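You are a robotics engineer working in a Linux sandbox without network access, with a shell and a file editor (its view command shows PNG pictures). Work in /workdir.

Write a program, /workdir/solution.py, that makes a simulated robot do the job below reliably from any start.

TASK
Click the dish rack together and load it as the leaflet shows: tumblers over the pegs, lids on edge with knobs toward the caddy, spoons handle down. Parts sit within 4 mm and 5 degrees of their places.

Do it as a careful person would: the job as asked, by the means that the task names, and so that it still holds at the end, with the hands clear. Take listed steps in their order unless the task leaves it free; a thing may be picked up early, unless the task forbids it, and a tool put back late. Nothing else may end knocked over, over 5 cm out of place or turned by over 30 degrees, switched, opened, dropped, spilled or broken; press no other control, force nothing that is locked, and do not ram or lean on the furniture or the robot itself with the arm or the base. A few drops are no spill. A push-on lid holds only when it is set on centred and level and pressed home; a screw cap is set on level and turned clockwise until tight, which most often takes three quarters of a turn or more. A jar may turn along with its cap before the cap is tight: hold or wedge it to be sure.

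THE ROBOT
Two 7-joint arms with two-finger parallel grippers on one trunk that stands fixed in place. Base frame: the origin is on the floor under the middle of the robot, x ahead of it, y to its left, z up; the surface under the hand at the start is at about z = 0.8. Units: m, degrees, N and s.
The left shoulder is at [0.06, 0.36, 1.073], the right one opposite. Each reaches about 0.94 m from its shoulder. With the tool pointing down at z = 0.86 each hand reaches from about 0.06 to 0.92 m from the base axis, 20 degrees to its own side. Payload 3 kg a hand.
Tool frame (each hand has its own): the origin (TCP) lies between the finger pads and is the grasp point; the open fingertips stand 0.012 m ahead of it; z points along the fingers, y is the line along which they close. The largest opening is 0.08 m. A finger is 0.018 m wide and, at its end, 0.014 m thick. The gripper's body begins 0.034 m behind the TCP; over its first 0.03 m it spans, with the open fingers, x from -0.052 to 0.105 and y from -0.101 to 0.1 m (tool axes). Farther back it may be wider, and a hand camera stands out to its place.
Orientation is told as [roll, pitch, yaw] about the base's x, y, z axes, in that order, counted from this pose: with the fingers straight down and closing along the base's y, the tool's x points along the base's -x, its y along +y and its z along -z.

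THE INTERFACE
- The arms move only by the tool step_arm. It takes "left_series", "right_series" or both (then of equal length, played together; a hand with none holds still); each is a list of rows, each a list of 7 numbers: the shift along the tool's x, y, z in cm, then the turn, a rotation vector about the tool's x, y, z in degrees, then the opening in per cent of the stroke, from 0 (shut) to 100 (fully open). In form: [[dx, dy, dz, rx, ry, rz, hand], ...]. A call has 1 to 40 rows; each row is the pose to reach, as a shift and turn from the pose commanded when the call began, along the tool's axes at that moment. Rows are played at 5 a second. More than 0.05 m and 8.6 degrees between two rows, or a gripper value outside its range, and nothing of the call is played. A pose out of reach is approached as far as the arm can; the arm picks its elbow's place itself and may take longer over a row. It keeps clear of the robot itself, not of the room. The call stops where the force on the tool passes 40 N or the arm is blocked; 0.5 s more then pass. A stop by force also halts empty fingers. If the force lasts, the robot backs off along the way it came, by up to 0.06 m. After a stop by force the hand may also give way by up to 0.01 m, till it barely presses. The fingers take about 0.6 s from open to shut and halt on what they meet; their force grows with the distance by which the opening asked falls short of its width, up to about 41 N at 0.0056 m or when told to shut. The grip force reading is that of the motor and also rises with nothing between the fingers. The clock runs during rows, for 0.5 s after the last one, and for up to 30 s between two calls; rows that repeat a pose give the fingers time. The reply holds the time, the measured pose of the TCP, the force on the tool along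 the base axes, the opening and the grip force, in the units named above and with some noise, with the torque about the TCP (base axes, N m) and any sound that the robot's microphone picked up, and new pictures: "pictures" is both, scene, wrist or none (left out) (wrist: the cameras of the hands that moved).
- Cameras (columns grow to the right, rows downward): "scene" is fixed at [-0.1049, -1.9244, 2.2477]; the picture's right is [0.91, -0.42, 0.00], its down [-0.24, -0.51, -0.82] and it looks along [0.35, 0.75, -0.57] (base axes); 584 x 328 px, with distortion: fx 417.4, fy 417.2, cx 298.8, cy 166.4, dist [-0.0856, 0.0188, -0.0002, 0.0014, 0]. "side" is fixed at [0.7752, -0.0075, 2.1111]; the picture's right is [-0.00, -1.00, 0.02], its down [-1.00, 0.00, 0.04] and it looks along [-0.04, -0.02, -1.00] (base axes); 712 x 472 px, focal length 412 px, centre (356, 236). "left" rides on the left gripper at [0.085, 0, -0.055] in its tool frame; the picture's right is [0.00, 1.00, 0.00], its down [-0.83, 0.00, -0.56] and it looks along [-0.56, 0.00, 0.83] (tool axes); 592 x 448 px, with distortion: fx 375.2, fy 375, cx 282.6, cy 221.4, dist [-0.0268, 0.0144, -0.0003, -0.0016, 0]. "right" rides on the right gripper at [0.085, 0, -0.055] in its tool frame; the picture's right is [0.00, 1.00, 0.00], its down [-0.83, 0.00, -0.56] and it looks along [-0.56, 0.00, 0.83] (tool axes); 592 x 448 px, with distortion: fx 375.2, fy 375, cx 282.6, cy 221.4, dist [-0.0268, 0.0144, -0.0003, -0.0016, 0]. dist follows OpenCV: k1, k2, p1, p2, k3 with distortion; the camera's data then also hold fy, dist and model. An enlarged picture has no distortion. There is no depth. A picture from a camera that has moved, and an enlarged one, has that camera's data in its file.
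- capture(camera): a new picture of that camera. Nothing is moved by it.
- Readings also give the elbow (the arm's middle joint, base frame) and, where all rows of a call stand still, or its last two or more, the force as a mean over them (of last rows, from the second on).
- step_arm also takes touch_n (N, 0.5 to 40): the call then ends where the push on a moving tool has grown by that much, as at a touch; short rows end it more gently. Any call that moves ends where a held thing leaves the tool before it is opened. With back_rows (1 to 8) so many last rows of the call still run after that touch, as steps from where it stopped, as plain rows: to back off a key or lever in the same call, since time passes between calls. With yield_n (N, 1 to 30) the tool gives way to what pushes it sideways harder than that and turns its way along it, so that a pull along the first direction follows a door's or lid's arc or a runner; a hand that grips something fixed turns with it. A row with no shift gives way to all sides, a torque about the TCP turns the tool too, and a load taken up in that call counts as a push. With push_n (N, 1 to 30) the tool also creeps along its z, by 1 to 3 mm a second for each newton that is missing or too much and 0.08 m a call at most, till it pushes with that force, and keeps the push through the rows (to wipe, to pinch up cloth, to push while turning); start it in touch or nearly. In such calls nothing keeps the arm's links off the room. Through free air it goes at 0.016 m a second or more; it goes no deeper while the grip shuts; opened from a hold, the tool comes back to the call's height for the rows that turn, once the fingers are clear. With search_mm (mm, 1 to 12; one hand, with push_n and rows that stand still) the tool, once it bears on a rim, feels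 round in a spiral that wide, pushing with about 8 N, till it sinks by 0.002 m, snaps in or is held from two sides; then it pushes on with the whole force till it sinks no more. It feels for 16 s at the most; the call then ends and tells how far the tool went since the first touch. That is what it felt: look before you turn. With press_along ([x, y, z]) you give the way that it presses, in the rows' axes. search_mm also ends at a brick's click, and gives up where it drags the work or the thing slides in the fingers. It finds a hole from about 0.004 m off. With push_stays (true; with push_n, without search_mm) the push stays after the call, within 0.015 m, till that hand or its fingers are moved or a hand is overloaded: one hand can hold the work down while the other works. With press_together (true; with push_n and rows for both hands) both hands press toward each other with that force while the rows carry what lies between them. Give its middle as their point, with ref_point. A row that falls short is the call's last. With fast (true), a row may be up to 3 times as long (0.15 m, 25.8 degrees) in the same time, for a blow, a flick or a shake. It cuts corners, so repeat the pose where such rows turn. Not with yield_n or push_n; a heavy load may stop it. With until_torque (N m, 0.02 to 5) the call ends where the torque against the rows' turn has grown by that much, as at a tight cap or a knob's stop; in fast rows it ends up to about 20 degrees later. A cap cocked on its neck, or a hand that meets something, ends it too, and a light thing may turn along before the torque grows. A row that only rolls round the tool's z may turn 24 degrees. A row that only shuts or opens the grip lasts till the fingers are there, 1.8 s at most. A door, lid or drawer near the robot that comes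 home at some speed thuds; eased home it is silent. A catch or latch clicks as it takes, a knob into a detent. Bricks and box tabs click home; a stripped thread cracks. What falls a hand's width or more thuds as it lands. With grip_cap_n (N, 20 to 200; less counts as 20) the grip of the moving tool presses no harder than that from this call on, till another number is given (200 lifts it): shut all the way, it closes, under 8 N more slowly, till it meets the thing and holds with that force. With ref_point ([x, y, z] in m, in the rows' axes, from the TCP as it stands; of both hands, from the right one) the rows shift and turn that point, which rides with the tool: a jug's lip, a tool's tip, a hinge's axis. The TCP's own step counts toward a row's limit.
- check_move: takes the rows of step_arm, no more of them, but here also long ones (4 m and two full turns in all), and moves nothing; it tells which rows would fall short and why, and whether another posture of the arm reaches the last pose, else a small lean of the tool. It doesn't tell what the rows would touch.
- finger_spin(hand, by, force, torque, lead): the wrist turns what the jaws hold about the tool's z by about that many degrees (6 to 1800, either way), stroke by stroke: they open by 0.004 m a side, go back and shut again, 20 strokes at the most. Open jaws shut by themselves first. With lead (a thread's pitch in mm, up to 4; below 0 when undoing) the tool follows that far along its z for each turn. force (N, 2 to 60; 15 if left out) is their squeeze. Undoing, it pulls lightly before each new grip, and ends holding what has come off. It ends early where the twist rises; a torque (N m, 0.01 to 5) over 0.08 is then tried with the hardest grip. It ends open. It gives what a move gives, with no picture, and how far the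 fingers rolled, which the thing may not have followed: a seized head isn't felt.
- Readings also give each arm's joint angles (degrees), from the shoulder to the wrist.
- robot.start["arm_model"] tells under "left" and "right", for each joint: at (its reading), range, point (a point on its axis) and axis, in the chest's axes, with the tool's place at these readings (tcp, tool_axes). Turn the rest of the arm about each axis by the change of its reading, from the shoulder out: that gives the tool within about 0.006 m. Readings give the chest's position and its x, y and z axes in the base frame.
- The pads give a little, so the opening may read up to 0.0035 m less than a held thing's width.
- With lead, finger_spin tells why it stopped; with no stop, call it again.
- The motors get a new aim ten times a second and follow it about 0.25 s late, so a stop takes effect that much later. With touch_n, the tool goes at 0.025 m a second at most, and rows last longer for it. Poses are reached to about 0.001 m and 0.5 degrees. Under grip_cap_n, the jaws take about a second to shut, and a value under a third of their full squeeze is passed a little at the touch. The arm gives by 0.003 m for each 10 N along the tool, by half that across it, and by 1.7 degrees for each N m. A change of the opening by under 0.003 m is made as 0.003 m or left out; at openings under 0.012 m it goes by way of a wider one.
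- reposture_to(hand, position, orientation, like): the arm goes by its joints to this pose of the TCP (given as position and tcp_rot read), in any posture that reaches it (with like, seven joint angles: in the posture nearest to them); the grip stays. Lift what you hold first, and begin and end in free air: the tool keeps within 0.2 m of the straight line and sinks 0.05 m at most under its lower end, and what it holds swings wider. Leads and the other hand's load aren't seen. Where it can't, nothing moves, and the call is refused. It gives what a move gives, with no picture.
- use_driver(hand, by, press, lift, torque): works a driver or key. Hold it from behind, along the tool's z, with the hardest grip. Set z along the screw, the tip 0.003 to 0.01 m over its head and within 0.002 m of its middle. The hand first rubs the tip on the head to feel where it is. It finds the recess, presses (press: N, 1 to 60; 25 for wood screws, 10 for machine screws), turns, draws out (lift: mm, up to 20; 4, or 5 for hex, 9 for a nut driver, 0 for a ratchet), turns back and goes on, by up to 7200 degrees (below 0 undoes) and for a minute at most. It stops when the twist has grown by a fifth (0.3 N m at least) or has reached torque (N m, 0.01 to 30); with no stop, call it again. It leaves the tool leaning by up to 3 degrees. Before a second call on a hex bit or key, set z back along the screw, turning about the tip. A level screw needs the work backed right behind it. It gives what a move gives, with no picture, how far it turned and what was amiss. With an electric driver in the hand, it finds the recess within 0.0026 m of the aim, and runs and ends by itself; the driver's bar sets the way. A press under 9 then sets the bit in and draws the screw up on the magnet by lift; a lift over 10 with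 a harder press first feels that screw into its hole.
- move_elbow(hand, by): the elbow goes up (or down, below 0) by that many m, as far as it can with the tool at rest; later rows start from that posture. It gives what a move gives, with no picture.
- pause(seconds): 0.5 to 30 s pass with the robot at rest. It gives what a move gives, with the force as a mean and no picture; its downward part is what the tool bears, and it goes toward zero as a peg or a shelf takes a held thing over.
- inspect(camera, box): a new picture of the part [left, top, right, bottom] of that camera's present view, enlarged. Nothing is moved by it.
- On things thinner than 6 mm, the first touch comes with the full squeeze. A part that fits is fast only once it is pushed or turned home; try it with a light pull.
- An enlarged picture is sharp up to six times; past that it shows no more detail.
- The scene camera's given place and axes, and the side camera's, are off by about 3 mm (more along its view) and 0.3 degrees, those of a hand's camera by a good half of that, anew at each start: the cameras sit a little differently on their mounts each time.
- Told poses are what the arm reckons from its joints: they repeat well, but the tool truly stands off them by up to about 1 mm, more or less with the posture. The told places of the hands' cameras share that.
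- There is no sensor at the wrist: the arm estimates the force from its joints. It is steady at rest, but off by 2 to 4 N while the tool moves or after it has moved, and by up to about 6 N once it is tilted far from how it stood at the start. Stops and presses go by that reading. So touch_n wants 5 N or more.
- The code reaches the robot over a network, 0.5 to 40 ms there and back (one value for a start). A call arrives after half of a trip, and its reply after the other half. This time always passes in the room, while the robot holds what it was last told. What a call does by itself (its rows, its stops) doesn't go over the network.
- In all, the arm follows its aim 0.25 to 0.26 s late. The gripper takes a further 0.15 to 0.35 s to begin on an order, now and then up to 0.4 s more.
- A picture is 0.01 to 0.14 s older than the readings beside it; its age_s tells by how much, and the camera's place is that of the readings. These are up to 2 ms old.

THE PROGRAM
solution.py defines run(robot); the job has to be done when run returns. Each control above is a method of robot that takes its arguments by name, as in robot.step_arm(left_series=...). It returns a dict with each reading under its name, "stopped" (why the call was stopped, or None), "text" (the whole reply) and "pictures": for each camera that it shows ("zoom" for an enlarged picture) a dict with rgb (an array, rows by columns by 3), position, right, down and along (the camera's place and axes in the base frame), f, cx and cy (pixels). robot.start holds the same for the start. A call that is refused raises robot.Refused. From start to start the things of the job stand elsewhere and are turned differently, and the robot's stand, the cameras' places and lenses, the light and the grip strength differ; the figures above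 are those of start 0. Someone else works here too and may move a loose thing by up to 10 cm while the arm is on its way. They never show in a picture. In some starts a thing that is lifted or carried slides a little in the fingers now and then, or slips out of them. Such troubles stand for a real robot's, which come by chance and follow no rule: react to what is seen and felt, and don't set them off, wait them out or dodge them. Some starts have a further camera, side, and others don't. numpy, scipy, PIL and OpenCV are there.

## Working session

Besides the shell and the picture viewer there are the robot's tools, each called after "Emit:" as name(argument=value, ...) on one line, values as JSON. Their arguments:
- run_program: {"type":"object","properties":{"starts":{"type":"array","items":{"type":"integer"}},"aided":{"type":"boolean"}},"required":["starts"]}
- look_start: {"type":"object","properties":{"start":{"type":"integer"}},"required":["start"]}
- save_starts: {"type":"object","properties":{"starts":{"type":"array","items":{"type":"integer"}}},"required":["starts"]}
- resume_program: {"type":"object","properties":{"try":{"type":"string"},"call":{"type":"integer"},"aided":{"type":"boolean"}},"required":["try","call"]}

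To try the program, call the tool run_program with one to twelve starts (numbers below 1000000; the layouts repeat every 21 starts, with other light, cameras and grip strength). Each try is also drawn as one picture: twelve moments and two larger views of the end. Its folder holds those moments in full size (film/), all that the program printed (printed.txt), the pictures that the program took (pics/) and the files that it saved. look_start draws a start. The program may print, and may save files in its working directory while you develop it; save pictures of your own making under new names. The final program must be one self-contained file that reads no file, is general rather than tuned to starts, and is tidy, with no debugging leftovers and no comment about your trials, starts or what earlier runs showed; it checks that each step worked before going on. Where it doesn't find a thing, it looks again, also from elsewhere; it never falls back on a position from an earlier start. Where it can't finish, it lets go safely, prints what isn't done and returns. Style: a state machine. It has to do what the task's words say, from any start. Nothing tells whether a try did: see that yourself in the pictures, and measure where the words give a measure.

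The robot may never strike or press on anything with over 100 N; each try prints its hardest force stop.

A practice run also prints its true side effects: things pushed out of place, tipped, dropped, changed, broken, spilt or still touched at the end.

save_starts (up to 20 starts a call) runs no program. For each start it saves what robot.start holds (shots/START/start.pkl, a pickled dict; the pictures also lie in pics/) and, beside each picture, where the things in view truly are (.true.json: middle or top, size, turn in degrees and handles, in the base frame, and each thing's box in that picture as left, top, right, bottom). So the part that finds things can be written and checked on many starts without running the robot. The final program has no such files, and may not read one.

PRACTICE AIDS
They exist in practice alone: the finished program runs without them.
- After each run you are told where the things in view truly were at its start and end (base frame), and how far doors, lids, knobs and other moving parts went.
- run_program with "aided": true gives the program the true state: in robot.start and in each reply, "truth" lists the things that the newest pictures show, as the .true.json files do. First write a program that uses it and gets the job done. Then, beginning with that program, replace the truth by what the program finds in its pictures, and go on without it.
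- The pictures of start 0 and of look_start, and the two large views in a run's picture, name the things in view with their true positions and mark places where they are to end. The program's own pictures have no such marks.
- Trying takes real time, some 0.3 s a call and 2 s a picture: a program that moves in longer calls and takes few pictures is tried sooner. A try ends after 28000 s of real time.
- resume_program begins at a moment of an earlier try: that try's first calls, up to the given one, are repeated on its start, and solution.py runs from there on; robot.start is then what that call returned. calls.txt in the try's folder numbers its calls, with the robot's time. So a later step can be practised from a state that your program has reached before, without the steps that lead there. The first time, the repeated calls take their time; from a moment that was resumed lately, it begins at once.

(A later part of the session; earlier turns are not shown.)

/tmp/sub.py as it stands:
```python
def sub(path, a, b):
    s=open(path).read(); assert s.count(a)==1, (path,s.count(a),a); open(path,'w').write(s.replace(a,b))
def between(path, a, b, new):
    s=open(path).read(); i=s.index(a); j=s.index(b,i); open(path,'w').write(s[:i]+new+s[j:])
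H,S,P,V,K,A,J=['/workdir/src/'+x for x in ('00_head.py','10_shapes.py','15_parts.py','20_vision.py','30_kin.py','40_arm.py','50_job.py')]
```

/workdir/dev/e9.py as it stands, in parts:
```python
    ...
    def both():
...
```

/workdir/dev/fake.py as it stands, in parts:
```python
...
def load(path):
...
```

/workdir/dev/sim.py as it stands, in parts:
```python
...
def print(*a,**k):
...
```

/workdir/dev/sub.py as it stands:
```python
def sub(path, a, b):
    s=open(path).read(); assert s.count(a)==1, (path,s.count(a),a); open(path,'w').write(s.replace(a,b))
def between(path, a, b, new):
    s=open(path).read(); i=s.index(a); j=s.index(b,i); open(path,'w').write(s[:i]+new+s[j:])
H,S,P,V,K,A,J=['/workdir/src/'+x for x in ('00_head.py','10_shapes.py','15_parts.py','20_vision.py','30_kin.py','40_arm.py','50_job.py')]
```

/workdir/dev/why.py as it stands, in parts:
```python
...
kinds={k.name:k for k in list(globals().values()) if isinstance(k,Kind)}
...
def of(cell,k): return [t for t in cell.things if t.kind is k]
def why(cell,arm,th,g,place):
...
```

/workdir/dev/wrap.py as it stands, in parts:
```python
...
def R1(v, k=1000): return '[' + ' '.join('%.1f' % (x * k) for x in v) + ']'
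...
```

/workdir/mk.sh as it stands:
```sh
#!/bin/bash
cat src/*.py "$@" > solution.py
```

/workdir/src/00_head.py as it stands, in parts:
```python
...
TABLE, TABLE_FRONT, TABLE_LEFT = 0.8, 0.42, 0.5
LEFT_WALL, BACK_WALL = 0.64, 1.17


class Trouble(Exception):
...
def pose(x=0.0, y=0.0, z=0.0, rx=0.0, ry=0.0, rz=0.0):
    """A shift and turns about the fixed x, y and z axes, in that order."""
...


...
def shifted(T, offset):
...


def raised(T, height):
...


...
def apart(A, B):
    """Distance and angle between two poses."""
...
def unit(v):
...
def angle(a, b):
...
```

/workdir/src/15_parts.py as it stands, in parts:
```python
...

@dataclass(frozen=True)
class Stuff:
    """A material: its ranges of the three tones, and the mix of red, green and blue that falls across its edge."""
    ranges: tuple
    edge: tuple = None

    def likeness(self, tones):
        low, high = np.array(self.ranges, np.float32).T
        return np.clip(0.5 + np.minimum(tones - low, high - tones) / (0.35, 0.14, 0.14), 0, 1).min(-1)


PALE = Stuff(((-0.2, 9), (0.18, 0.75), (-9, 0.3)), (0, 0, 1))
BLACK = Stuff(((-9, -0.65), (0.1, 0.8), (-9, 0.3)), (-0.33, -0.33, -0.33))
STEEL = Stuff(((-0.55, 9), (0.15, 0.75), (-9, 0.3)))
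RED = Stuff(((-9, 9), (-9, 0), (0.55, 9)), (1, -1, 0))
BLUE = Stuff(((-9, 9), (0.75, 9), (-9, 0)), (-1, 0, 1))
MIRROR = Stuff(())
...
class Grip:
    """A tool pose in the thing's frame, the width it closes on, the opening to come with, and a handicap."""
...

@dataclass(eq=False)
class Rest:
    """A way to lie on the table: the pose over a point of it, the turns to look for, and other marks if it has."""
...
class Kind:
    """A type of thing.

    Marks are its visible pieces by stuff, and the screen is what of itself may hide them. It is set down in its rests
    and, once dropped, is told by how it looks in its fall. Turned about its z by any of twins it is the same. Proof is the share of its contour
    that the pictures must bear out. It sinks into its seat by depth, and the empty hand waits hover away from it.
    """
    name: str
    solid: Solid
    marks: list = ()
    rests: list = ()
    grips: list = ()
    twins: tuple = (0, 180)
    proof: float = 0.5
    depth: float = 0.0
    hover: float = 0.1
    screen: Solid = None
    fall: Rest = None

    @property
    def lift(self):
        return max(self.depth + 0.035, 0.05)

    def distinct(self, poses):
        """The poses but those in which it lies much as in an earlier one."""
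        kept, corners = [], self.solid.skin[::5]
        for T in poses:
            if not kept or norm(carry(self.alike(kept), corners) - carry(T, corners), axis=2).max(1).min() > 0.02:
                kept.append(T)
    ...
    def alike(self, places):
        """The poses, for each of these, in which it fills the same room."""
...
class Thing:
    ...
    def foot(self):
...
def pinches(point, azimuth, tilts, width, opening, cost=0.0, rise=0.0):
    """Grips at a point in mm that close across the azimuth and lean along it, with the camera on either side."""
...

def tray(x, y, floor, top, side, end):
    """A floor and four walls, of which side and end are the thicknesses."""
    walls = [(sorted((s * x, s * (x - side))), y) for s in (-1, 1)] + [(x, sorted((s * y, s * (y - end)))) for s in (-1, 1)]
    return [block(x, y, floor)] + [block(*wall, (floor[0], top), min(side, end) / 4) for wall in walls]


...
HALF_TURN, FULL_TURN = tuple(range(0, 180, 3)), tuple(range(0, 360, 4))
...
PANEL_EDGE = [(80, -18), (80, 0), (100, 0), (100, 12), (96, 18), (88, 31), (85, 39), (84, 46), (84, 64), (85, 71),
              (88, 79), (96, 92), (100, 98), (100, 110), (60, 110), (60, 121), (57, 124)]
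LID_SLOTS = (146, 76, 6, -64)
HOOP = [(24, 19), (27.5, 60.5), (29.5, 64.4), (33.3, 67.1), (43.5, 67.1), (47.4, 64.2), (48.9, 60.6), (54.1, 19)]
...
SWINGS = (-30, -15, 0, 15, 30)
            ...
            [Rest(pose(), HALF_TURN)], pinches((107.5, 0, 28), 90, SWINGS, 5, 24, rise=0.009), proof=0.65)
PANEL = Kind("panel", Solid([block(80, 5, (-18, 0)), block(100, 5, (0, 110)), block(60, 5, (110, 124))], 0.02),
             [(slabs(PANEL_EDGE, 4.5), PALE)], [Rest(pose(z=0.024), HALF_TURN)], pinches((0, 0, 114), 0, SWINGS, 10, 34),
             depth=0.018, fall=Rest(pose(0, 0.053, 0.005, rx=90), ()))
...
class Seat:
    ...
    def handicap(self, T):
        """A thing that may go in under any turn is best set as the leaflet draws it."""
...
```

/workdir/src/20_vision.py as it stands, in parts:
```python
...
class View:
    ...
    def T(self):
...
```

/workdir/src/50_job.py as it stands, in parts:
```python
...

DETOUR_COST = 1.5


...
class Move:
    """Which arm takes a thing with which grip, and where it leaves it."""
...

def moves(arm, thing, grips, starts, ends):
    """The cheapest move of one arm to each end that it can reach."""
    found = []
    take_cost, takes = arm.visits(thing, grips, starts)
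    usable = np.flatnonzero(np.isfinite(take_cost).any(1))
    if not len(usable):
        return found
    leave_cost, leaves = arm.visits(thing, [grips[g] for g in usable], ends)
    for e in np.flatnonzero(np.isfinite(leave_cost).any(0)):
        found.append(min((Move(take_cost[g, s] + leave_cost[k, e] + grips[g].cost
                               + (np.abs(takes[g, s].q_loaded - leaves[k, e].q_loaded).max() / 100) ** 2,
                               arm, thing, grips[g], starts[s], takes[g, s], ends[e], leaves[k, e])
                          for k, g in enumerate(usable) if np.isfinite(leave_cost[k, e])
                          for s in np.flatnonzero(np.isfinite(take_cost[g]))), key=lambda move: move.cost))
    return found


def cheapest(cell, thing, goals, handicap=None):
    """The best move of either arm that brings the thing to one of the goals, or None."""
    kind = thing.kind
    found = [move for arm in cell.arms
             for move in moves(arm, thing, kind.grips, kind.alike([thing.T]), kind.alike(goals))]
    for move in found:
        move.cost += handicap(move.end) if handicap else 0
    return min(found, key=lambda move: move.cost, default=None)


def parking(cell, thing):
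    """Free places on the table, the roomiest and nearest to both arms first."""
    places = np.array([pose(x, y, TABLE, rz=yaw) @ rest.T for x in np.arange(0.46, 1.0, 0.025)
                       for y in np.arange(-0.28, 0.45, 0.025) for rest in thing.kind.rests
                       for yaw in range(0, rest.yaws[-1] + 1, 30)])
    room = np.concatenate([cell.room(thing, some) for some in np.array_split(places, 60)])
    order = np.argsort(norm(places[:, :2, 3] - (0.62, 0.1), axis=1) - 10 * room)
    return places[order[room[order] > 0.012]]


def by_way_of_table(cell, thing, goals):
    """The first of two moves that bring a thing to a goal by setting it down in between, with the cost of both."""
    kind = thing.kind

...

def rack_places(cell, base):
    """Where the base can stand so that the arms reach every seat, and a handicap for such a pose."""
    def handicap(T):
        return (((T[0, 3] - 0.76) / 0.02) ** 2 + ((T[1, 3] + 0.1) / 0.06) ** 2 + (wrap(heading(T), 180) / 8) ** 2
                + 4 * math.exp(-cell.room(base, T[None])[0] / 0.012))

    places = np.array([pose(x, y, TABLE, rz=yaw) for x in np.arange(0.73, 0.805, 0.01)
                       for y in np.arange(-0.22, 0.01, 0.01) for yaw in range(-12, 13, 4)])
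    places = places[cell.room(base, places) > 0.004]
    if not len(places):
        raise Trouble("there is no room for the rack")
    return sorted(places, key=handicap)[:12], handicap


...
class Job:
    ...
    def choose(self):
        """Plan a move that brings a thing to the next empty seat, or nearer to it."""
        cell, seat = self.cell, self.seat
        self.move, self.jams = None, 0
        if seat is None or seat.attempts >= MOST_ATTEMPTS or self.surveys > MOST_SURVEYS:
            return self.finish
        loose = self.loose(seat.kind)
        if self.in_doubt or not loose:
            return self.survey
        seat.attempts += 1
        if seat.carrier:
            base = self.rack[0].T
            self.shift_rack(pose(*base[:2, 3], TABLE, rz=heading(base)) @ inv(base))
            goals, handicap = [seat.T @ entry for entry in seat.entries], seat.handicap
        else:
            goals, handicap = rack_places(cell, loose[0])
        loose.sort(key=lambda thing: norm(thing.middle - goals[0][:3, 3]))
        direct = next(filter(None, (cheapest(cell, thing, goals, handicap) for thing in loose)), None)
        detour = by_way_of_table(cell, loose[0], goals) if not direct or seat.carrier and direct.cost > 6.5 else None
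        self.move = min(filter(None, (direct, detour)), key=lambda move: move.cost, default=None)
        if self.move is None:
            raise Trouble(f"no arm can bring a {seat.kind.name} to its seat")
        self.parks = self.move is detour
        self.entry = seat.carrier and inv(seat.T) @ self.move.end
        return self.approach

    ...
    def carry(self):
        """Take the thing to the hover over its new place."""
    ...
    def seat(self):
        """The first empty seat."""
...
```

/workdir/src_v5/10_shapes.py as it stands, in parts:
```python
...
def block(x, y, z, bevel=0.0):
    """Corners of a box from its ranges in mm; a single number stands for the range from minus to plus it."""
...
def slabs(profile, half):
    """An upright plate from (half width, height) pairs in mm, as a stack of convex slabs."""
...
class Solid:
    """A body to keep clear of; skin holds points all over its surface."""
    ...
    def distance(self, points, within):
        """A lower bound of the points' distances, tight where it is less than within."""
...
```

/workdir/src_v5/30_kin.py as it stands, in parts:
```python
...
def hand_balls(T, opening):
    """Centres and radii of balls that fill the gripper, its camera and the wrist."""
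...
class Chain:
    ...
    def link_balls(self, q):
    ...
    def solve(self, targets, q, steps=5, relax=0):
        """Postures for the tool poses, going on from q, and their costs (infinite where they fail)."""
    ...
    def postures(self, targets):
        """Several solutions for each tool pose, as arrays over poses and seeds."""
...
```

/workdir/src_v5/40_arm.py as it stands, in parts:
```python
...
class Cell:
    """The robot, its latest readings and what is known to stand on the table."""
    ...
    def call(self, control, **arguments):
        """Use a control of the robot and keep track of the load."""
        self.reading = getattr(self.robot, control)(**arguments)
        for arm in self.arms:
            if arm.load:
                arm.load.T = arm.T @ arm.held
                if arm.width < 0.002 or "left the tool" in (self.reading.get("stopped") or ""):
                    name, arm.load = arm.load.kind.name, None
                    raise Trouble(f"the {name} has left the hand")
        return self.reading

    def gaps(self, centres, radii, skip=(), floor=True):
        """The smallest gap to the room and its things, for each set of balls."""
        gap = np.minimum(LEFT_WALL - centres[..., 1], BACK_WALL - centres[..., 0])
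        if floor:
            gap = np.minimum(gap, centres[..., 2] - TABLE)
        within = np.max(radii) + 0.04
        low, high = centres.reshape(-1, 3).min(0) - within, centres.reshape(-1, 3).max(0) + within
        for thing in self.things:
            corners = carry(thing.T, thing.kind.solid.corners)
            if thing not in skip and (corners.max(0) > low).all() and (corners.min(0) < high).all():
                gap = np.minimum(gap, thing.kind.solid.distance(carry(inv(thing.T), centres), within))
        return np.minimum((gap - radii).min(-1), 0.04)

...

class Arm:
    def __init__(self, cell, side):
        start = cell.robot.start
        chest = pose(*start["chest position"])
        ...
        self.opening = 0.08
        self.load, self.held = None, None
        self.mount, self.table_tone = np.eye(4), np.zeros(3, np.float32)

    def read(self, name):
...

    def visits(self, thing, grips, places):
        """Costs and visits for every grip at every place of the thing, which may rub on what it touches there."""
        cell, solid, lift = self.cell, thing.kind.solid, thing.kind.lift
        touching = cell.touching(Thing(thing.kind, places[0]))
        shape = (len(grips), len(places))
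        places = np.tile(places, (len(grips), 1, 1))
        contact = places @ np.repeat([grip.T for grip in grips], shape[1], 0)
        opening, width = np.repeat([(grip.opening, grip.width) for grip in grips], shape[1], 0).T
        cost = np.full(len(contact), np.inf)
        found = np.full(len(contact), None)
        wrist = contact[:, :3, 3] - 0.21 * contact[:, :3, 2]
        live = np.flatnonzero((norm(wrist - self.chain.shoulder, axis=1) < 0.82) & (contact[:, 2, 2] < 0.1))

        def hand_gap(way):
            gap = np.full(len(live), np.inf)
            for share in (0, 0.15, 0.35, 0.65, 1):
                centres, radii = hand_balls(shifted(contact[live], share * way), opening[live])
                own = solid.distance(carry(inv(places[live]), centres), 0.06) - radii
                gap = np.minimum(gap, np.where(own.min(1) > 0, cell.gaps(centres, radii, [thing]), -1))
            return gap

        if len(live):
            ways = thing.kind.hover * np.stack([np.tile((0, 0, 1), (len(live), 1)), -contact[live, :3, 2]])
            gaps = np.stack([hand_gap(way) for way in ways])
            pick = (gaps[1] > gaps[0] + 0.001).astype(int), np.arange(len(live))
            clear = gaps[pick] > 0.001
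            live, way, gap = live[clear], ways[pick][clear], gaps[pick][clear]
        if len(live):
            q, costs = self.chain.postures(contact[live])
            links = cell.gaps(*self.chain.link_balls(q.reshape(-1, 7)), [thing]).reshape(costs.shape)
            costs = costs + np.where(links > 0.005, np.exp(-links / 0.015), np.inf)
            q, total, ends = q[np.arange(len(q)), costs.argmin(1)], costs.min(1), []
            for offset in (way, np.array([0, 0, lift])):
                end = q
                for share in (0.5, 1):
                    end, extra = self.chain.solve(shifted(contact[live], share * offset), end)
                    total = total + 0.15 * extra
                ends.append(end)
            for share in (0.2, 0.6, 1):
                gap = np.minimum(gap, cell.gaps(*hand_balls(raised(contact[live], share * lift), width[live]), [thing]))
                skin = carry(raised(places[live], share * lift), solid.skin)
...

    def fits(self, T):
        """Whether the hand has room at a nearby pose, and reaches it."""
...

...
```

Emit:
resume_program(try="032_start4", call=99, aided=true)

```text
start 4: the program crashed; ended at 154 s after 1 calls; force stops 0; side effects: none; picture: runs/033_start4/film.png
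truly, at the start (base frame, m): rack base middle [0.736, -0.169, 0.829], turned -175.0 degrees; small tumbler middle [0.477, -0.473, 0.844], turned -89.0 degrees; small tumbler middle [0.48, -0.578, 0.844], turned -89.0 degrees; small tumbler middle [0.482, -0.683, 0.844], turned -89.0 degrees; small tumbler middle [0.572, -0.471, 0.844], turned -89.0 degrees; small tumbler middle [0.575, -0.576, 0.844], turned -89.0 degrees; small tumbler middle [0.577, -0.681, 0.844], turned -89.0 degrees; rack basket middle [0.919, 0.285, 0.837], turned -25.0 degrees; large washed lid middle [0.867, -0.48, 0.823], turned -89.0 degrees; large washed lid middle [0.872, -0.665, 0.823], turned -89.0 degrees; small washed lid middle [0.698, -0.489, 0.823], turned -89.0 degrees; small washed lid middle [0.712, -0.685, 0.823], turned 84.0 degrees; spoon caddy middle [0.537, 0.394, 0.842], turned -158.0 degrees; red-handled spoon middle [0.496, -0.016, 0.805], turned 103.0 degrees; red-handled spoon middle [0.507, -0.089, 0.805], turned 91.0 degrees; red-handled spoon middle [0.499, -0.152, 0.805], turned 83.0 degrees
truly, at the end (base frame, m): rack base middle [0.761, -0.112, 0.829], turned 180.0 degrees; small tumbler middle [0.477, -0.473, 0.844], turned -89.0 degrees; small tumbler middle [0.48, -0.578, 0.844], turned -89.0 degrees; small tumbler middle [0.482, -0.683, 0.844], turned -89.0 degrees; small tumbler middle [0.572, -0.471, 0.844], turned -89.0 degrees; small tumbler middle [0.575, -0.576, 0.844], turned -89.0 degrees; small tumbler middle [0.577, -0.681, 0.844], turned -89.0 degrees; rack basket middle [0.919, 0.285, 0.837], turned -25.0 degrees; large washed lid middle [0.867, -0.48, 0.823], turned -89.0 degrees; large washed lid middle [0.872, -0.665, 0.823], turned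 -89.0 degrees; small washed lid middle [0.698, -0.489, 0.823], turned -89.0 degrees; small washed lid middle [0.712, -0.685, 0.823], turned 84.0 degrees; spoon caddy middle [0.537, 0.394, 0.842], turned -158.0 degrees; red-handled spoon middle [0.496, -0.016, 0.805], turned 103.0 degrees; red-handled spoon middle [0.507, -0.089, 0.805], turned 91.0 degrees; red-handled spoon middle [0.499, -0.152, 0.805], turned 83.0 degrees
left [inf inf inf inf inf inf inf inf]
right [inf inf inf inf inf inf inf inf]
Traceback (most recent call last):
  File "solution.py", line 1884, in run
    (EXP or DevJob.run)(job)
    ~~~~~~~~~~~~~~~~~~~^^^^^
  File "solution.py", line 1898, in EXP
    job.approach(); job.post_watcher(th.middle + (0, 0, 0.05)); snap(job, 'a0')
    ~~~~~~~~~~~~^^
  File "solution.py", line 1851, in state
    try: nxt = getattr(Job, name)(s)
               ~~~~~~~~~~~~~~~~~~^^^
  File "solution.py", line 1521, in approach
    arm.travel(move.take.q_empty)
               ^^^^^^^^^^^^^^^^^
AttributeError: 'NoneType' object has no attribute 'q_empty'
```

```bash
cd /workdir && export OMP_NUM_THREADS=1 && python - <<'E'
exec(open('/workdir/dev/sub.py').read())
sub(P,'''Solid([block(80, 5, (-18, 0)), block(100, 5, (0, 110)), block(60, 5, (110, 124))], 0.02),
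             [(slabs''','''Solid(slabs(PANEL_EDGE, 5), 0.02), [(slabs''')
E
cat > dev/offl.py <<'E'
exec(open('dev/why.py').read())
def fallen(run_,k=1):
    st=pickle.load(open(sorted(glob.glob(f'runs/{run_}/rec/state*'))[0],'rb'))
    class R: start=st['start']
    cell=Cell(R); cell.things=[Thing(kinds[k_],T) for k_,T in pickle.load(open(f'sv/fall_{run_}_{k}.pkl','rb'))]
    return cell
E
cat > /tmp/t.py <<'E'
exec(open('dev/offl.py').read())
grips = [Grip(pose(rz=turn) @ pose(sx * 0.0898, -0.002, 0.1004, ry=-sx * 29.3) @ pose(rx=-90) @ pose(rz=flip), 0.032, 0.046) for turn in (0, 180) for sx in (-1, 1) for flip in (0, 180)]
for n in (0,1,2,3,4,5,6,8,10,11,12):
    cell=fallen(f'032_start{n}'); th=min(of(cell,PANEL),key=lambda t:abs(t.T[2,2]))
    print(n,[a.visits(th,grips,th.T[None])[0].ravel().round(1) for a in cell.arms])
    if n==4:
        for g in grips: print(R1(g.T[:3,1],1), why(cell,cell.arms[0],th,g,th.T))
E
sed -i 's/^exec(open(.dev\/why.py.).read())/exec(open("dev\/why.py").read())\ndef R1(v,k=1000): return "["+" ".join("%.1f"%(x*k) for x in v)+"]"/' dev/offl.py; python /tmp/t.py
```

```text
0 [array([inf, inf, inf, inf, inf, inf, 1.6, 1.7]), array([inf, inf, inf, inf, inf, inf, inf, inf])]
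1 [array([inf, inf, inf, inf, inf, inf, inf, inf]), array([inf, inf, 0.7, 0.8, inf, inf, inf, inf])]
2 [array([0.8, 1.1, inf, inf, inf, inf, inf, inf]), array([inf, inf, inf, inf, inf, inf, inf, inf])]
3 [array([inf, inf, inf, inf, 1.6, 1.8, 0.8, 0.5]), array([inf, inf, inf, inf, inf, inf, 0.4, 1.1])]
4 [array([inf, inf, inf, inf, inf, inf, inf, inf]), array([inf, inf, inf, inf, inf, inf, inf, inf])]
[-0.5 0.0 -0.9] up -51 base 1 | back -18 base 0 | wrist 0.87 ik inf links -29
[0.5 -0.0 0.9] up -51 base 1 | back -18 base 0 | wrist 0.87 ik inf links -53
[0.5 0.0 -0.9] up -31 basket 1 | back -3 basket 0 | wrist 0.81 ik inf links -172
[-0.5 -0.0 0.9] up -29 basket 0.65 | back -3 basket 0 | wrist 0.81 ik inf links -68
[0.5 -0.0 -0.9] up -9 basket 0 | back -9 basket 0 | wrist 0.67 ik 0.2 links 23
[-0.5 0.0 0.9] up -9 basket 0 | back -9 basket 0 | wrist 0.67 ik 0.2 links 19
[-0.5 -0.0 -0.9] up -4 base 0 | back -4 base 0 | wrist 0.74 ik 2.0 links 29
[0.5 0.0 0.9] up -4 base 0 | back -4 base 0 | wrist 0.74 ik 0.2 links 30
5 [array([inf, inf, inf, inf, inf, inf, 1.3, 1.3]), array([inf, inf, inf, inf, inf, inf, 1.2, 1.3])]
6 [array([inf, inf, inf, inf, inf, inf, inf, inf]), array([inf, inf, inf, inf, inf, inf, inf, inf])]
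8 [array([inf, inf, inf, inf, 3.3, 2.3, inf, inf]), array([inf, inf, inf, inf, 3.1, inf, inf, inf])]
10 [array([inf, inf, inf, inf, inf, inf, 1.3, 0.9]), array([inf, inf, inf, inf, inf, inf, 1.1, 1.2])]
11 [array([inf, inf, inf, inf, inf, inf, inf, inf]), array([inf, inf, inf, inf, inf, inf, inf, inf])]
12 [array([0.5, 0.7, inf, inf, inf, inf, inf, inf]), array([0.5, 0.4, inf, inf, inf, inf, inf, inf])]
```

```bash
cd /workdir && ls runs/032_start3/rec | tail -1; sed -i "1s/.*/RESUME='\/workdir\/runs\/032_start3\/rec\/state0101.pkl'; THINGS='\/workdir\/sv\/fall_032_start3_1.pkl'/" dev/e24.py; ./mk.sh dev/wrap.py dev/e24.py
```

```text
state0101.pkl
```

Emit:
resume_program(try="032_start3", call=101, aided=true)

```text
start 3: the program ran to its end; ended at 210 s after 33 calls; force stops 0; side effects: none; picture: runs/034_start3/film.png
truly, at the start (base frame, m): rack base middle [0.797, -0.098, 0.829], turned -163.0 degrees; small tumbler middle [0.467, -0.405, 0.844], turned -91.0 degrees; small tumbler middle [0.464, -0.51, 0.844], turned -91.0 degrees; small tumbler middle [0.461, -0.615, 0.844], turned -91.0 degrees; small tumbler middle [0.562, -0.408, 0.844], turned -91.0 degrees; small tumbler middle [0.559, -0.513, 0.844], turned -91.0 degrees; small tumbler middle [0.556, -0.618, 0.844], turned -91.0 degrees; rack basket middle [0.726, 0.358, 0.837], turned 177.0 degrees; large washed lid middle [0.856, -0.43, 0.823], turned -91.0 degrees; large washed lid middle [0.851, -0.615, 0.823], turned -91.0 degrees; small washed lid middle [0.686, -0.431, 0.823], turned -91.0 degrees; small washed lid middle [0.682, -0.596, 0.823], turned -91.0 degrees; spoon caddy middle [0.517, 0.431, 0.842], turned -63.0 degrees; red-handled spoon middle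 [0.5, 0.044, 0.805], turned 92.0 degrees; red-handled spoon middle [0.526, -0.021, 0.805], turned 100.0 degrees; red-handled spoon middle [0.516, -0.099, 0.805], turned 99.0 degrees
truly, at the end (base frame, m): rack base middle [0.759, -0.099, 0.829], turned 180.0 degrees; small tumbler middle [0.467, -0.405, 0.844], turned -91.0 degrees; small tumbler middle [0.464, -0.51, 0.844], turned -91.0 degrees; small tumbler middle [0.461, -0.615, 0.844], turned -91.0 degrees; small tumbler middle [0.562, -0.408, 0.844], turned -91.0 degrees; small tumbler middle [0.559, -0.513, 0.844], turned -91.0 degrees; small tumbler middle [0.556, -0.618, 0.844], turned -91.0 degrees; rack basket middle [0.726, 0.359, 0.837], turned 177.0 degrees; large washed lid middle [0.856, -0.43, 0.823], turned -91.0 degrees; large washed lid middle [0.851, -0.615, 0.823], turned -91.0 degrees; small washed lid middle [0.686, -0.431, 0.823], turned -91.0 degrees; small washed lid middle [0.682, -0.596, 0.823], turned -91.0 degrees; spoon caddy middle [0.517, 0.431, 0.842], turned -63.0 degrees; red-handled spoon middle [0.498, 0.036, 0.805], turned 113.0 degrees; red-handled spoon middle [0.526, -0.021, 0.805], turned 100.0 degrees; red-handled spoon middle [0.516, -0.099, 0.805], turned 99.0 degrees
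left [inf inf inf inf 1.6 1.8 0.8 0.5]
right [inf inf inf inf inf inf 0.4 1.1]
w 0.0262 30.1
w 0.0257 [ 0.2 -0.3  0.1]
w 0.0238 [-0.7 -0.1 -0.9] [-0.16 -0.02  0.03]
w 0.0 [ 0.2 -0.7  0. ] [ 0.02  0.09 -0.02]
w 0.0 [1.  1.3 1. ] [-0.17  0.28  0.02]
w 0.0 [0.4 0.2 0.2] [-0.21  0.09 -0.02]
w 0.0
calls 134 sim 210.3 real 36
```

```bash
cd /workdir && python - <<'E'
import cv2,numpy as np
ims=[cv2.resize(cv2.imread(f'runs/034_start3/a{k}.png'),None,fx=0.6,fy=0.6,interpolation=cv2.INTER_AREA) for k in range(4)]
cv2.imwrite('v/c.png',np.vstack([np.hstack(ims[:2]),np.hstack(ims[2:])]))
E
grep -n "step\|paus" runs/034_start3/log.txt | cut -c1-200 | head -12
```

```text
6:  #106 t=168.5 r step p=[0.5935, 0.001, 0.8715] r=[0.0, -0.1, 49.9] F=[0.5, 0.8, 0.2] w=0.0461
8:  #108 t=170.4 r step p=[0.5925, 0.0019, 0.8376] r=[-0.2, 0.4, 49.4] F=[1.3, 0.2, 0.2] w=0.0461
10:  #112 t=174.8 r step p=[0.5927, 0.0019, 0.8377] r=[-0.1, 0.4, 49.5] F=[0.1, -0.4, 0.1] w=0.0262
11:  #116 t=177.7 r step p=[0.5928, 0.0022, 0.8569] r=[-0.3, 0.4, 49.5] F=[-0.7, -0.1, -0.8] w=0.0238
12:  #120 t=181.1 r step p=[0.593, 0.0019, 0.8978] r=[-0.2, 0.0, 49.5] F=[0.3, -0.8, 0.1] w=0.0 stopped in row 4 (right hand): the held thing left the tool; the commanded pose is now the measured one
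13:  #124 t=184.4 r step p=[0.5928, 0.0016, 0.9572] r=[-0.2, 0.1, 49.5] F=[1.0, 1.2, 0.9] w=0.0
14:  #128 t=188.2 r step p=[0.5924, 0.0017, 1.0376] r=[-0.3, 0.1, 49.5] F=[0.4, 0.3, 0.2] w=0.0
```

View /workdir/v/c.png

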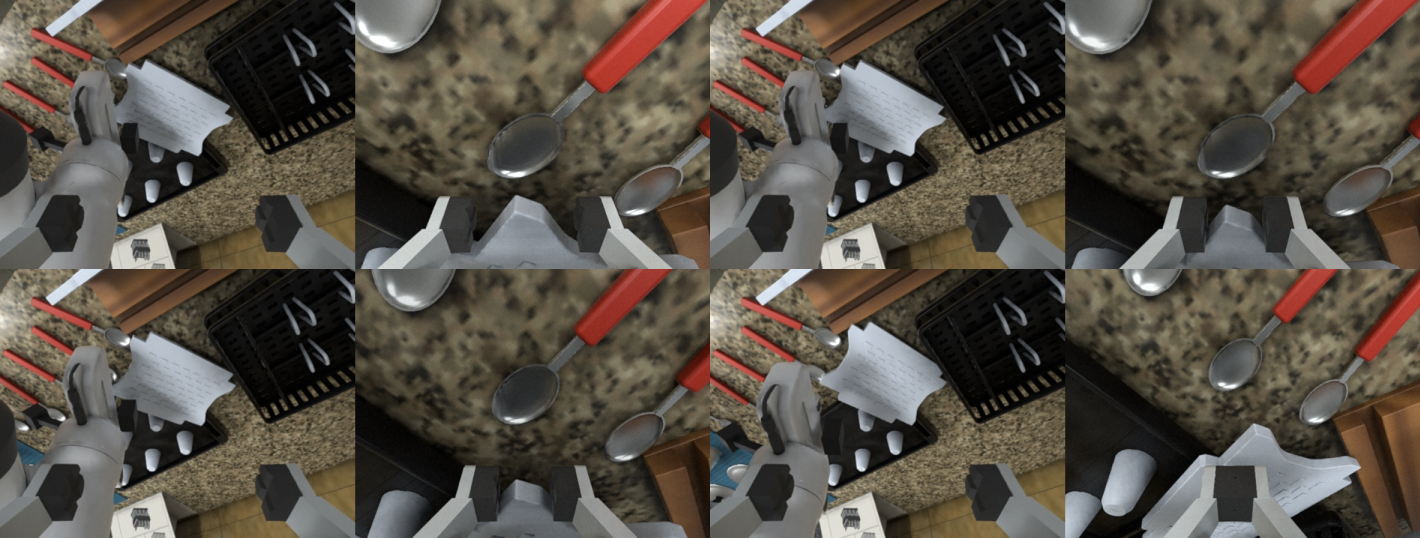

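```bash
cd /workdir && export OMP_NUM_THREADS=1 && cat > /tmp/ed.py <<'E'
exec(open('/workdir/dev/sub.py').read())
between(P,'''@dataclass
class Grip:''','''@dataclass(eq=False)
class Rest:''','''@dataclass
class Grip:
    """A tool pose in the thing's frame, the width it closes on, the opening to come with, and a handicap.

    An edge that lies too low to be taken squarely is taken by one of the grip's scoops: the jaws shut on it aslant,
    and as the hand goes on by the scoop's heave, the thing swings up about its far side into the square grip.
    """
    T: np.ndarray
    width: float
    opening: float
    cost: float = 0.0
    scoops: list = ()
    heave: tuple = (0.0, 0.0, 0.0)


''')
between(P,'''    Marks are its visible pieces''','''    @property
    def lift''','''    Marks are its visible pieces by stuff, and the screen is what of itself may hide them. It is first looked for in
    its rests and, once dropped, by how it looks in its fall. Its grips bring it to its seat; spare grips only bring it
    to one of its stands on the table. Turned about its z by any of twins it is the same. Proof is the share of its
    contour that the pictures must bear out. It sinks into its seat by depth; the empty hand waits hover away from it.
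    """
    name: str
    solid: Solid
    marks: list = ()
    rests: list = ()
    grips: list = ()
    twins: tuple = (0, 180)
    proof: float = 0.5
    depth: float = 0.0
    hover: float = 0.1
    screen: Solid = None
    fall: Rest = None
    spares: list = ()
    stands: list = ()

''')
sub(P,'''def tray(''','''def edge_grips(pieces, edges, across, thickness, bite, skews=(-55, -42, -25, 25, 42, 55)):
    """Grips over a thin edge, for pairs of a point on it and the way in; the fingers reach past it by bite (mm)."""
    grips, width = [], thickness / 1000
    for (point, inward), side in itertools.product(edges, (-1, 1)):
        T = pose(*np.divide(point, 1000))
        T[:3, 2], T[:3, 0] = unit(inward), unit(np.cross(across, inward)) * side
        T[:3, 1] = np.cross(T[:3, 2], T[:3, 0])
        square, corners = T @ pose(z=bite / 1000 - FINGERTIP), carry(inv(T), np.vstack(pieces))
        grips.append(Grip(square, width, width + 0.016, 2, []))
        for skew in skews:
            low, turn = np.sign(skew) * side, pose(rx=-skew * side)
            gape = bite / 1000 * math.tan(math.radians(abs(skew))) + width / math.cos(math.radians(skew))
            catch = T @ pose(y=low * width / 2) @ turn @ pose(0, -low * gape / 2, bite / 1000 - FINGERTIP)
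            pivot = pose(*corners[np.argmax(corners @ turn[:3, 1] * -low + 2 * corners[:, 1] * low * turn[1, 1])])
            swung = T @ pivot @ turn @ inv(T @ pivot) @ square
            grips[-1].scoops.append(Grip(catch, gape, gape + 0.009, 2 + (skew / 35) ** 2, (), (swung - catch)[:3, 3]))
    return grips


def tray(''')
sub(H,"LEFT_WALL, BACK_WALL = 0.64, 1.17\n","LEFT_WALL, BACK_WALL = 0.64, 1.17\nFINGERTIP = 0.012\n")
E
python /tmp/ed.py; grep -n "PANEL = " -A3 src/15_parts.py
```

```text
185:PANEL = Kind("panel", Solid(slabs(PANEL_EDGE, 5), 0.02), [(slabs(PANEL_EDGE, 4.5), PALE)], [Rest(pose(z=0.024), HALF_TURN)], pinches((0, 0, 114), 0, SWINGS, 10, 34),
186-             depth=0.018, fall=Rest(pose(0, 0.053, 0.005, rx=90), ()))
187-HOLDER = Kind("panel holder", Solid([block(90, 55, (0, 21))]))
188-BASKET = Kind("basket", Solid(tray(110, 180, (0, 19), 75, 7, 6) + [block(105, (-135, -131), (19, 69))]
```

```bash
cd /workdir && export OMP_NUM_THREADS=1 && cat > /tmp/ed.py <<'E'
exec(open('/workdir/dev/sub.py').read())
sub(P,"pivot = pose(*corners[np.argmax(corners @ turn[:3, 1] * -low + 2 * corners[:, 1] * low * turn[1, 1])])\n            swung = T @ pivot @ turn @ inv(T @ pivot) @ square","pivot = T @ pose(*corners[np.argmax(low * corners @ turn[1, :3])])\n            swung = pivot @ turn @ inv(pivot) @ square")
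between(P,"PANEL = Kind(","HOLDER = ",'''PANEL = Kind("panel", Solid(slabs(PANEL_EDGE, 5), 0.02), [(slabs(PANEL_EDGE, 4.5), PALE)],
             [Rest(pose(z=0.024), HALF_TURN)], pinches((0, 0, 114), 0, SWINGS, 10, 34),
             depth=0.018, fall=Rest(pose(0, 0.053, 0.005, rx=90), ()),
             spares=edge_grips(slabs(PANEL_EDGE, 5), PANEL_HOLDS, (0, 1, 0), 10, 16),
             stands=[Rest(pose(z=0.018), HALF_TURN), Rest(pose(-0.053, 0, 0.1, ry=90), FULL_TURN)])
''')
sub(P,"LID_SLOTS = ",'''PANEL_HOLDS = [((x, 0, z), (dx, 0, dz)) for x, z, dx, dz in (
    (0, 124, 0, -1), (45, 124, 0, -1), (45, 124, -1, -2), (45, 124, 1, -2), (0, -18, 0, 1), (60, -18, 0, 1),
    (60, -18, -1, 2), (60, -18, 1, 2), (84, 55, -1, 0), (85, 60, -2, -1), (85, 50, -2, 1), (96, 108, -1, -1),
    (98, 102, -2, -1), (88, 110, -1, -3), (96, 2, -1, 1), (98, 8, -2, 1))]
LID_SLOTS = ''')

between(A,'''@dataclass
class Visit:''','''class Arm:''','''@dataclass
class Visit:
    """How the hand comes to a thing or leaves it.

    It holds the grip or scoop that is used, the heave, the straight way of the empty hand from there to its hover,
    and the hover postures without and with load.
    """
    grip: Grip
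    heave: np.ndarray
    way: np.ndarray
    q_empty: np.ndarray
    q_loaded: np.ndarray


''')
between(A,"    def visits(self","    def fits(self",'''    def visits(self, thing, grips, places):
        """Costs and visits for every grip at every place of the thing, which may rub on what it touches there."""
        cell, solid, lift = self.cell, thing.kind.solid, thing.kind.lift
        touching = cell.touching(Thing(thing.kind, places[0]))
        costs, found = np.full((len(grips), len(places)), np.inf), np.full((len(grips), len(places)), None)
        owners, catches = zip(*((g, catch) for g, grip in enumerate(grips) for catch in (grip, *grip.scoops)))
        c, p = np.indices((len(catches), len(places))).reshape(2, -1)
        contact = places[p] @ np.array([catch.T for catch in catches])[c]
        opening = np.array([catch.opening for catch in catches])[c]
        wrist = contact[:, :3, 3] - 0.21 * contact[:, :3, 2]
        live = np.flatnonzero((norm(wrist - self.chain.shoulder, axis=1) < 0.82) & (contact[:, 2, 2] < 0.1))

        def hand_gap(way):
            gap = np.full(len(live), np.inf)
            for share in (0, 0.15, 0.35, 0.65, 1):
                k = np.flatnonzero(gap > 0.001)
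                centres, radii = hand_balls(shifted(contact[live[k]], share * way[k]), opening[live[k]])
                own = solid.distance(carry(inv(places[p[live[k]]]), centres), 0.06) - radii
                gap[k] = np.minimum(gap[k], np.where(own.min(1) > 0, cell.gaps(centres, radii, [thing]), -1))
            return gap

        ways = thing.kind.hover * np.stack([np.tile((0, 0, 1), (len(live), 1)), -contact[live, :3, 2]])
        gaps = np.stack([hand_gap(way) for way in ways])
        pick = (gaps[1] > gaps[0] + 0.001).astype(int), np.arange(len(live))
        clear = gaps[pick] > 0.001
        if not clear.any():
            return costs, found
        way, gap = ways[pick][clear], gaps[pick][clear]
        c, p, contact = c[live[clear]], p[live[clear]], contact[live[clear]]
        heave = np.einsum("nij,nj->ni", places[p, :3, :3], [catches[n].heave for n in c])
        squares = [grips[owners[n]] for n in c]
        q, cost = self.chain.postures(contact)
        links = cell.gaps(*self.chain.link_balls(q.reshape(-1, 7)), [thing]).reshape(cost.shape)
        cost = cost + np.where(links > 0.005, np.exp(-links / 0.015), np.inf)
        q, cost, ends = q[np.arange(len(q)), cost.argmin(1)], cost.min(1), []
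        for offset in (way, heave + (0, 0, lift)):
            end = q
            for share in (0.5, 1):
                end, extra = self.chain.solve(shifted(contact, share * offset), end)
                cost = cost + 0.15 * extra
            ends.append(end)
        for share in (0.2, 0.6, 1):
            hand = raised(shifted(contact, heave), share * lift)
            gap = np.minimum(gap, cell.gaps(*hand_balls(hand, [grip.width for grip in squares]), [thing]))
            skin = carry(hand @ inv([grip.T for grip in squares]), solid.skin)
            cost[cell.gaps(skin, 0.0, [thing, *touching], floor=False) < 0.001] = np.inf
        cost += np.where(gap > 0.001, 3 * np.exp(-gap / 0.005), np.inf) + [catches[n].cost / 2 for n in c]
        for k in np.argsort(-cost):
            costs[owners[c[k]], p[k]] = cost[k]
            found[owners[c[k]], p[k]] = Visit(catches[c[k]], heave[k], way[k], ends[0][k], ends[1][k])
        return costs, found

''')
sub(A,'''        low, high = centres.reshape(-1, 3).min(0) - within, centres.reshape(-1, 3).max(0) + within
''','''        low, high = centres.reshape(-1, 3).min(0, initial=9) - within, centres.reshape(-1, 3).max(0, initial=-9) + within
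''')
sub(A,'''if arm.width < 0.002 or "left the tool"''','''if arm.width < arm.grip.width / 2 - 0.001 or "left the tool"''')
sub(A,"self.load, self.held = None, None","self.load = self.held = self.grip = None")

between(J,"def moves(","def rack_places(",'''def moves(arm, thing, grips, starts, ends):
    """The cheapest move of one arm to each end that it can reach."""
    found = []
    take_cost, takes = arm.visits(thing, grips, starts)
    usable = np.flatnonzero(np.isfinite(take_cost).any(1))
    if not len(usable):
        return found
    leave_cost, leaves = arm.visits(thing, [grips[g] for g in usable], ends)
    for e in np.flatnonzero(np.isfinite(leave_cost).any(0)):
        found.append(min((Move(take_cost[g, s] + leave_cost[k, e]
                               + (np.abs(takes[g, s].q_loaded - leaves[k, e].q_loaded).max() / 100) ** 2,
                               arm, thing, grips[g], starts[s], takes[g, s], ends[e], leaves[k, e])
                          for k, g in enumerate(usable) if np.isfinite(leave_cost[k, e])
                          for s in np.flatnonzero(np.isfinite(take_cost[g]))), key=lambda move: move.cost))
    return found


def cheapest(cell, thing, grips, goals, handicap=None):
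    """The best move of either arm that brings the thing to one of the goals, or None."""
    starts, ends = thing.kind.alike([thing.T]), thing.kind.alike(goals)
    found = [move for arm in cell.arms for move in moves(arm, thing, grips, starts, ends)]
    for move in found:
        move.cost += handicap(move.end) if handicap else 0
    return min(found, key=lambda move: move.cost, default=None)


def parking(cell, thing, stand):
    """Free places on the table, the roomiest and nearest to both arms first."""
    places = np.array([pose(x, y, TABLE, rz=yaw) @ stand.T for x in np.arange(0.46, 1.0, 0.025)
                       for y in np.arange(-0.28, 0.45, 0.025) for yaw in range(0, stand.yaws[-1] + 1, 30)])
    room = np.concatenate([cell.room(thing, some) for some in np.array_split(places, 60)])
    order = np.argsort(norm(places[:, :2, 3] - (0.62, 0.1), axis=1) - 10 * room)
    return places[order[room[order] > 0.012]]


class Reach:
    """The arms and grips that serve a thing at one end of a move, and what the move costs to any other end."""

    def __init__(self, cell, thing, grips, places):
        self.thing, self.options = thing, []
        for arm in cell.arms:
            cost = arm.visits(thing, grips, thing.kind.alike(places))[0].min(1)
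            if np.isfinite(cost).any():
                self.options.append((arm, list(itertools.compress(grips, np.isfinite(cost))), cost[np.isfinite(cost)]))

    def costs(self, places):
        least = np.full(len(places), np.inf)
        for arm, grips, cost in self.options if len(places) else ():
            total = arm.visits(self.thing, grips, self.thing.kind.alike(places))[0] + cost[:, None]
            least = np.minimum(least, total.reshape(len(grips), len(places), -1).min((0, 2)))
        return least


def by_way_of_table(cell, thing, goals):
    """The first of two moves that bring a thing to a goal by setting it down in between, with the cost of both.

    If no single stop will do, a thing that has fallen is at least brought to a free place.
    """
    kind, best = thing.kind, (np.inf, None)
    grips = [*kind.grips, *(kind.spares if thing.fallen else ())]
    there, onward = Reach(cell, thing, grips, [thing.T]), Reach(cell, thing, kind.grips, goals)
    batch = 4000 // (len(kind.grips) * len(kind.twins))
    for rank, stand in enumerate(kind.stands or kind.rests) if there.options and onward.options else ():
        places = parking(cell, thing, stand)
        for k in range(0, min(len(places), 40 * batch), batch):
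            if best[0] < 5 + k / batch + 8 * rank:
                break
            some = places[k:k + batch]
            total = there.costs(some) + 3 * rank
            total[np.isfinite(total)] += np.minimum(onward.costs(some[np.isfinite(total)]),
                                                    DEAD_END_COST if thing.fallen else np.inf)
            best = min(best, (total.min(), some[total.argmin()]), key=lambda pair: pair[0])
    move = None if best[1] is None else cheapest(cell, thing, grips, [best[1]])
    return move and replace(move, cost=best[0] + DETOUR_COST)


''')
sub(J,"DETOUR_COST = 1.5\n","DETOUR_COST, DEAD_END_COST = 1.5, 15\n")
sub(P,'''    @property
    def screens(self):''','''    @property
    def fallen(self):
        """Whether it lies otherwise than in one of its rests on the table."""
        upright = any(angle(self.T[2, :3], rest.T[2, :3]) < 8 for rest in self.kind.rests)
        return not upright or self.foot[2] > TABLE + 0.011

    @property
    def screens(self):''')
sub(J,"cheapest(cell, thing, goals, handicap) for","cheapest(cell, thing, seat.kind.grips, goals, handicap) for")
E
python /tmp/ed.py; cat > /tmp/t.py <<'E'
exec(open('dev/offl.py').read())
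for n in (0,1,2,3,4,5,6,8,10,11,12):
    cell=fallen(f'032_start{n}'); th=min(of(cell,PANEL),key=lambda t:abs(t.T[2,2])); t=time.time(); out=[]
    for a in cell.arms:
        c,v=a.visits(th,PANEL.spares,PANEL.alike([th.T]))
        for k in np.argsort(c.ravel())[:3]:
            g,p=divmod(k,2)
            if np.isfinite(c[g,p]): out.append(f"{a.side[0]}{g//2}:{apart(v[g,p].grip.T,PANEL.spares[g].T)[1]:.0f}/{c[g,p]:.1f}")
        out.append(f'({np.isfinite(c).sum()})')
    print(n,'%.0fs'%(time.time()-t),*out)
E
python /tmp/t.py
```

```text
0 0s l3:55/4.2 l0:55/4.3 l0:55/4.3 (6) (0)
1 0s l4:42/2.6 l4:42/2.6 l4:42/2.9 (8) r8:42/2.3 r10:42/2.7 r14:55/2.9 (19)
2 0s l11:42/2.5 l11:55/3.2 l13:42/3.3 (5) r13:42/2.7 r11:42/2.8 r2:42/2.8 (4)
3 0s (0) r8:55/5.6 (1)
4 0s (0) (0)
5 0s l1:55/2.8 l1:55/2.8 l2:55/2.8 (8) r1:55/2.9 r1:55/3.1 r2:55/3.3 (8)
6 0s l15:0/1.5 l15:0/1.6 l14:0/1.7 (13) r15:25/1.6 r15:25/1.7 r14:25/1.8 (12)
8 0s l12:0/2.8 l9:55/3.5 l8:55/4.6 (3) r8:55/5.0 (1)
10 0s l0:55/3.3 l0:55/3.3 l3:55/5.5 (3) r13:55/2.6 r0:55/3.1 r0:55/3.1 (9)
11 0s (0) r5:55/3.2 r6:55/3.4 r5:42/3.4 (10)
12 0s l10:55/3.1 (1) r11:55/2.6 r9:55/2.7 r13:55/2.7 (8)
```

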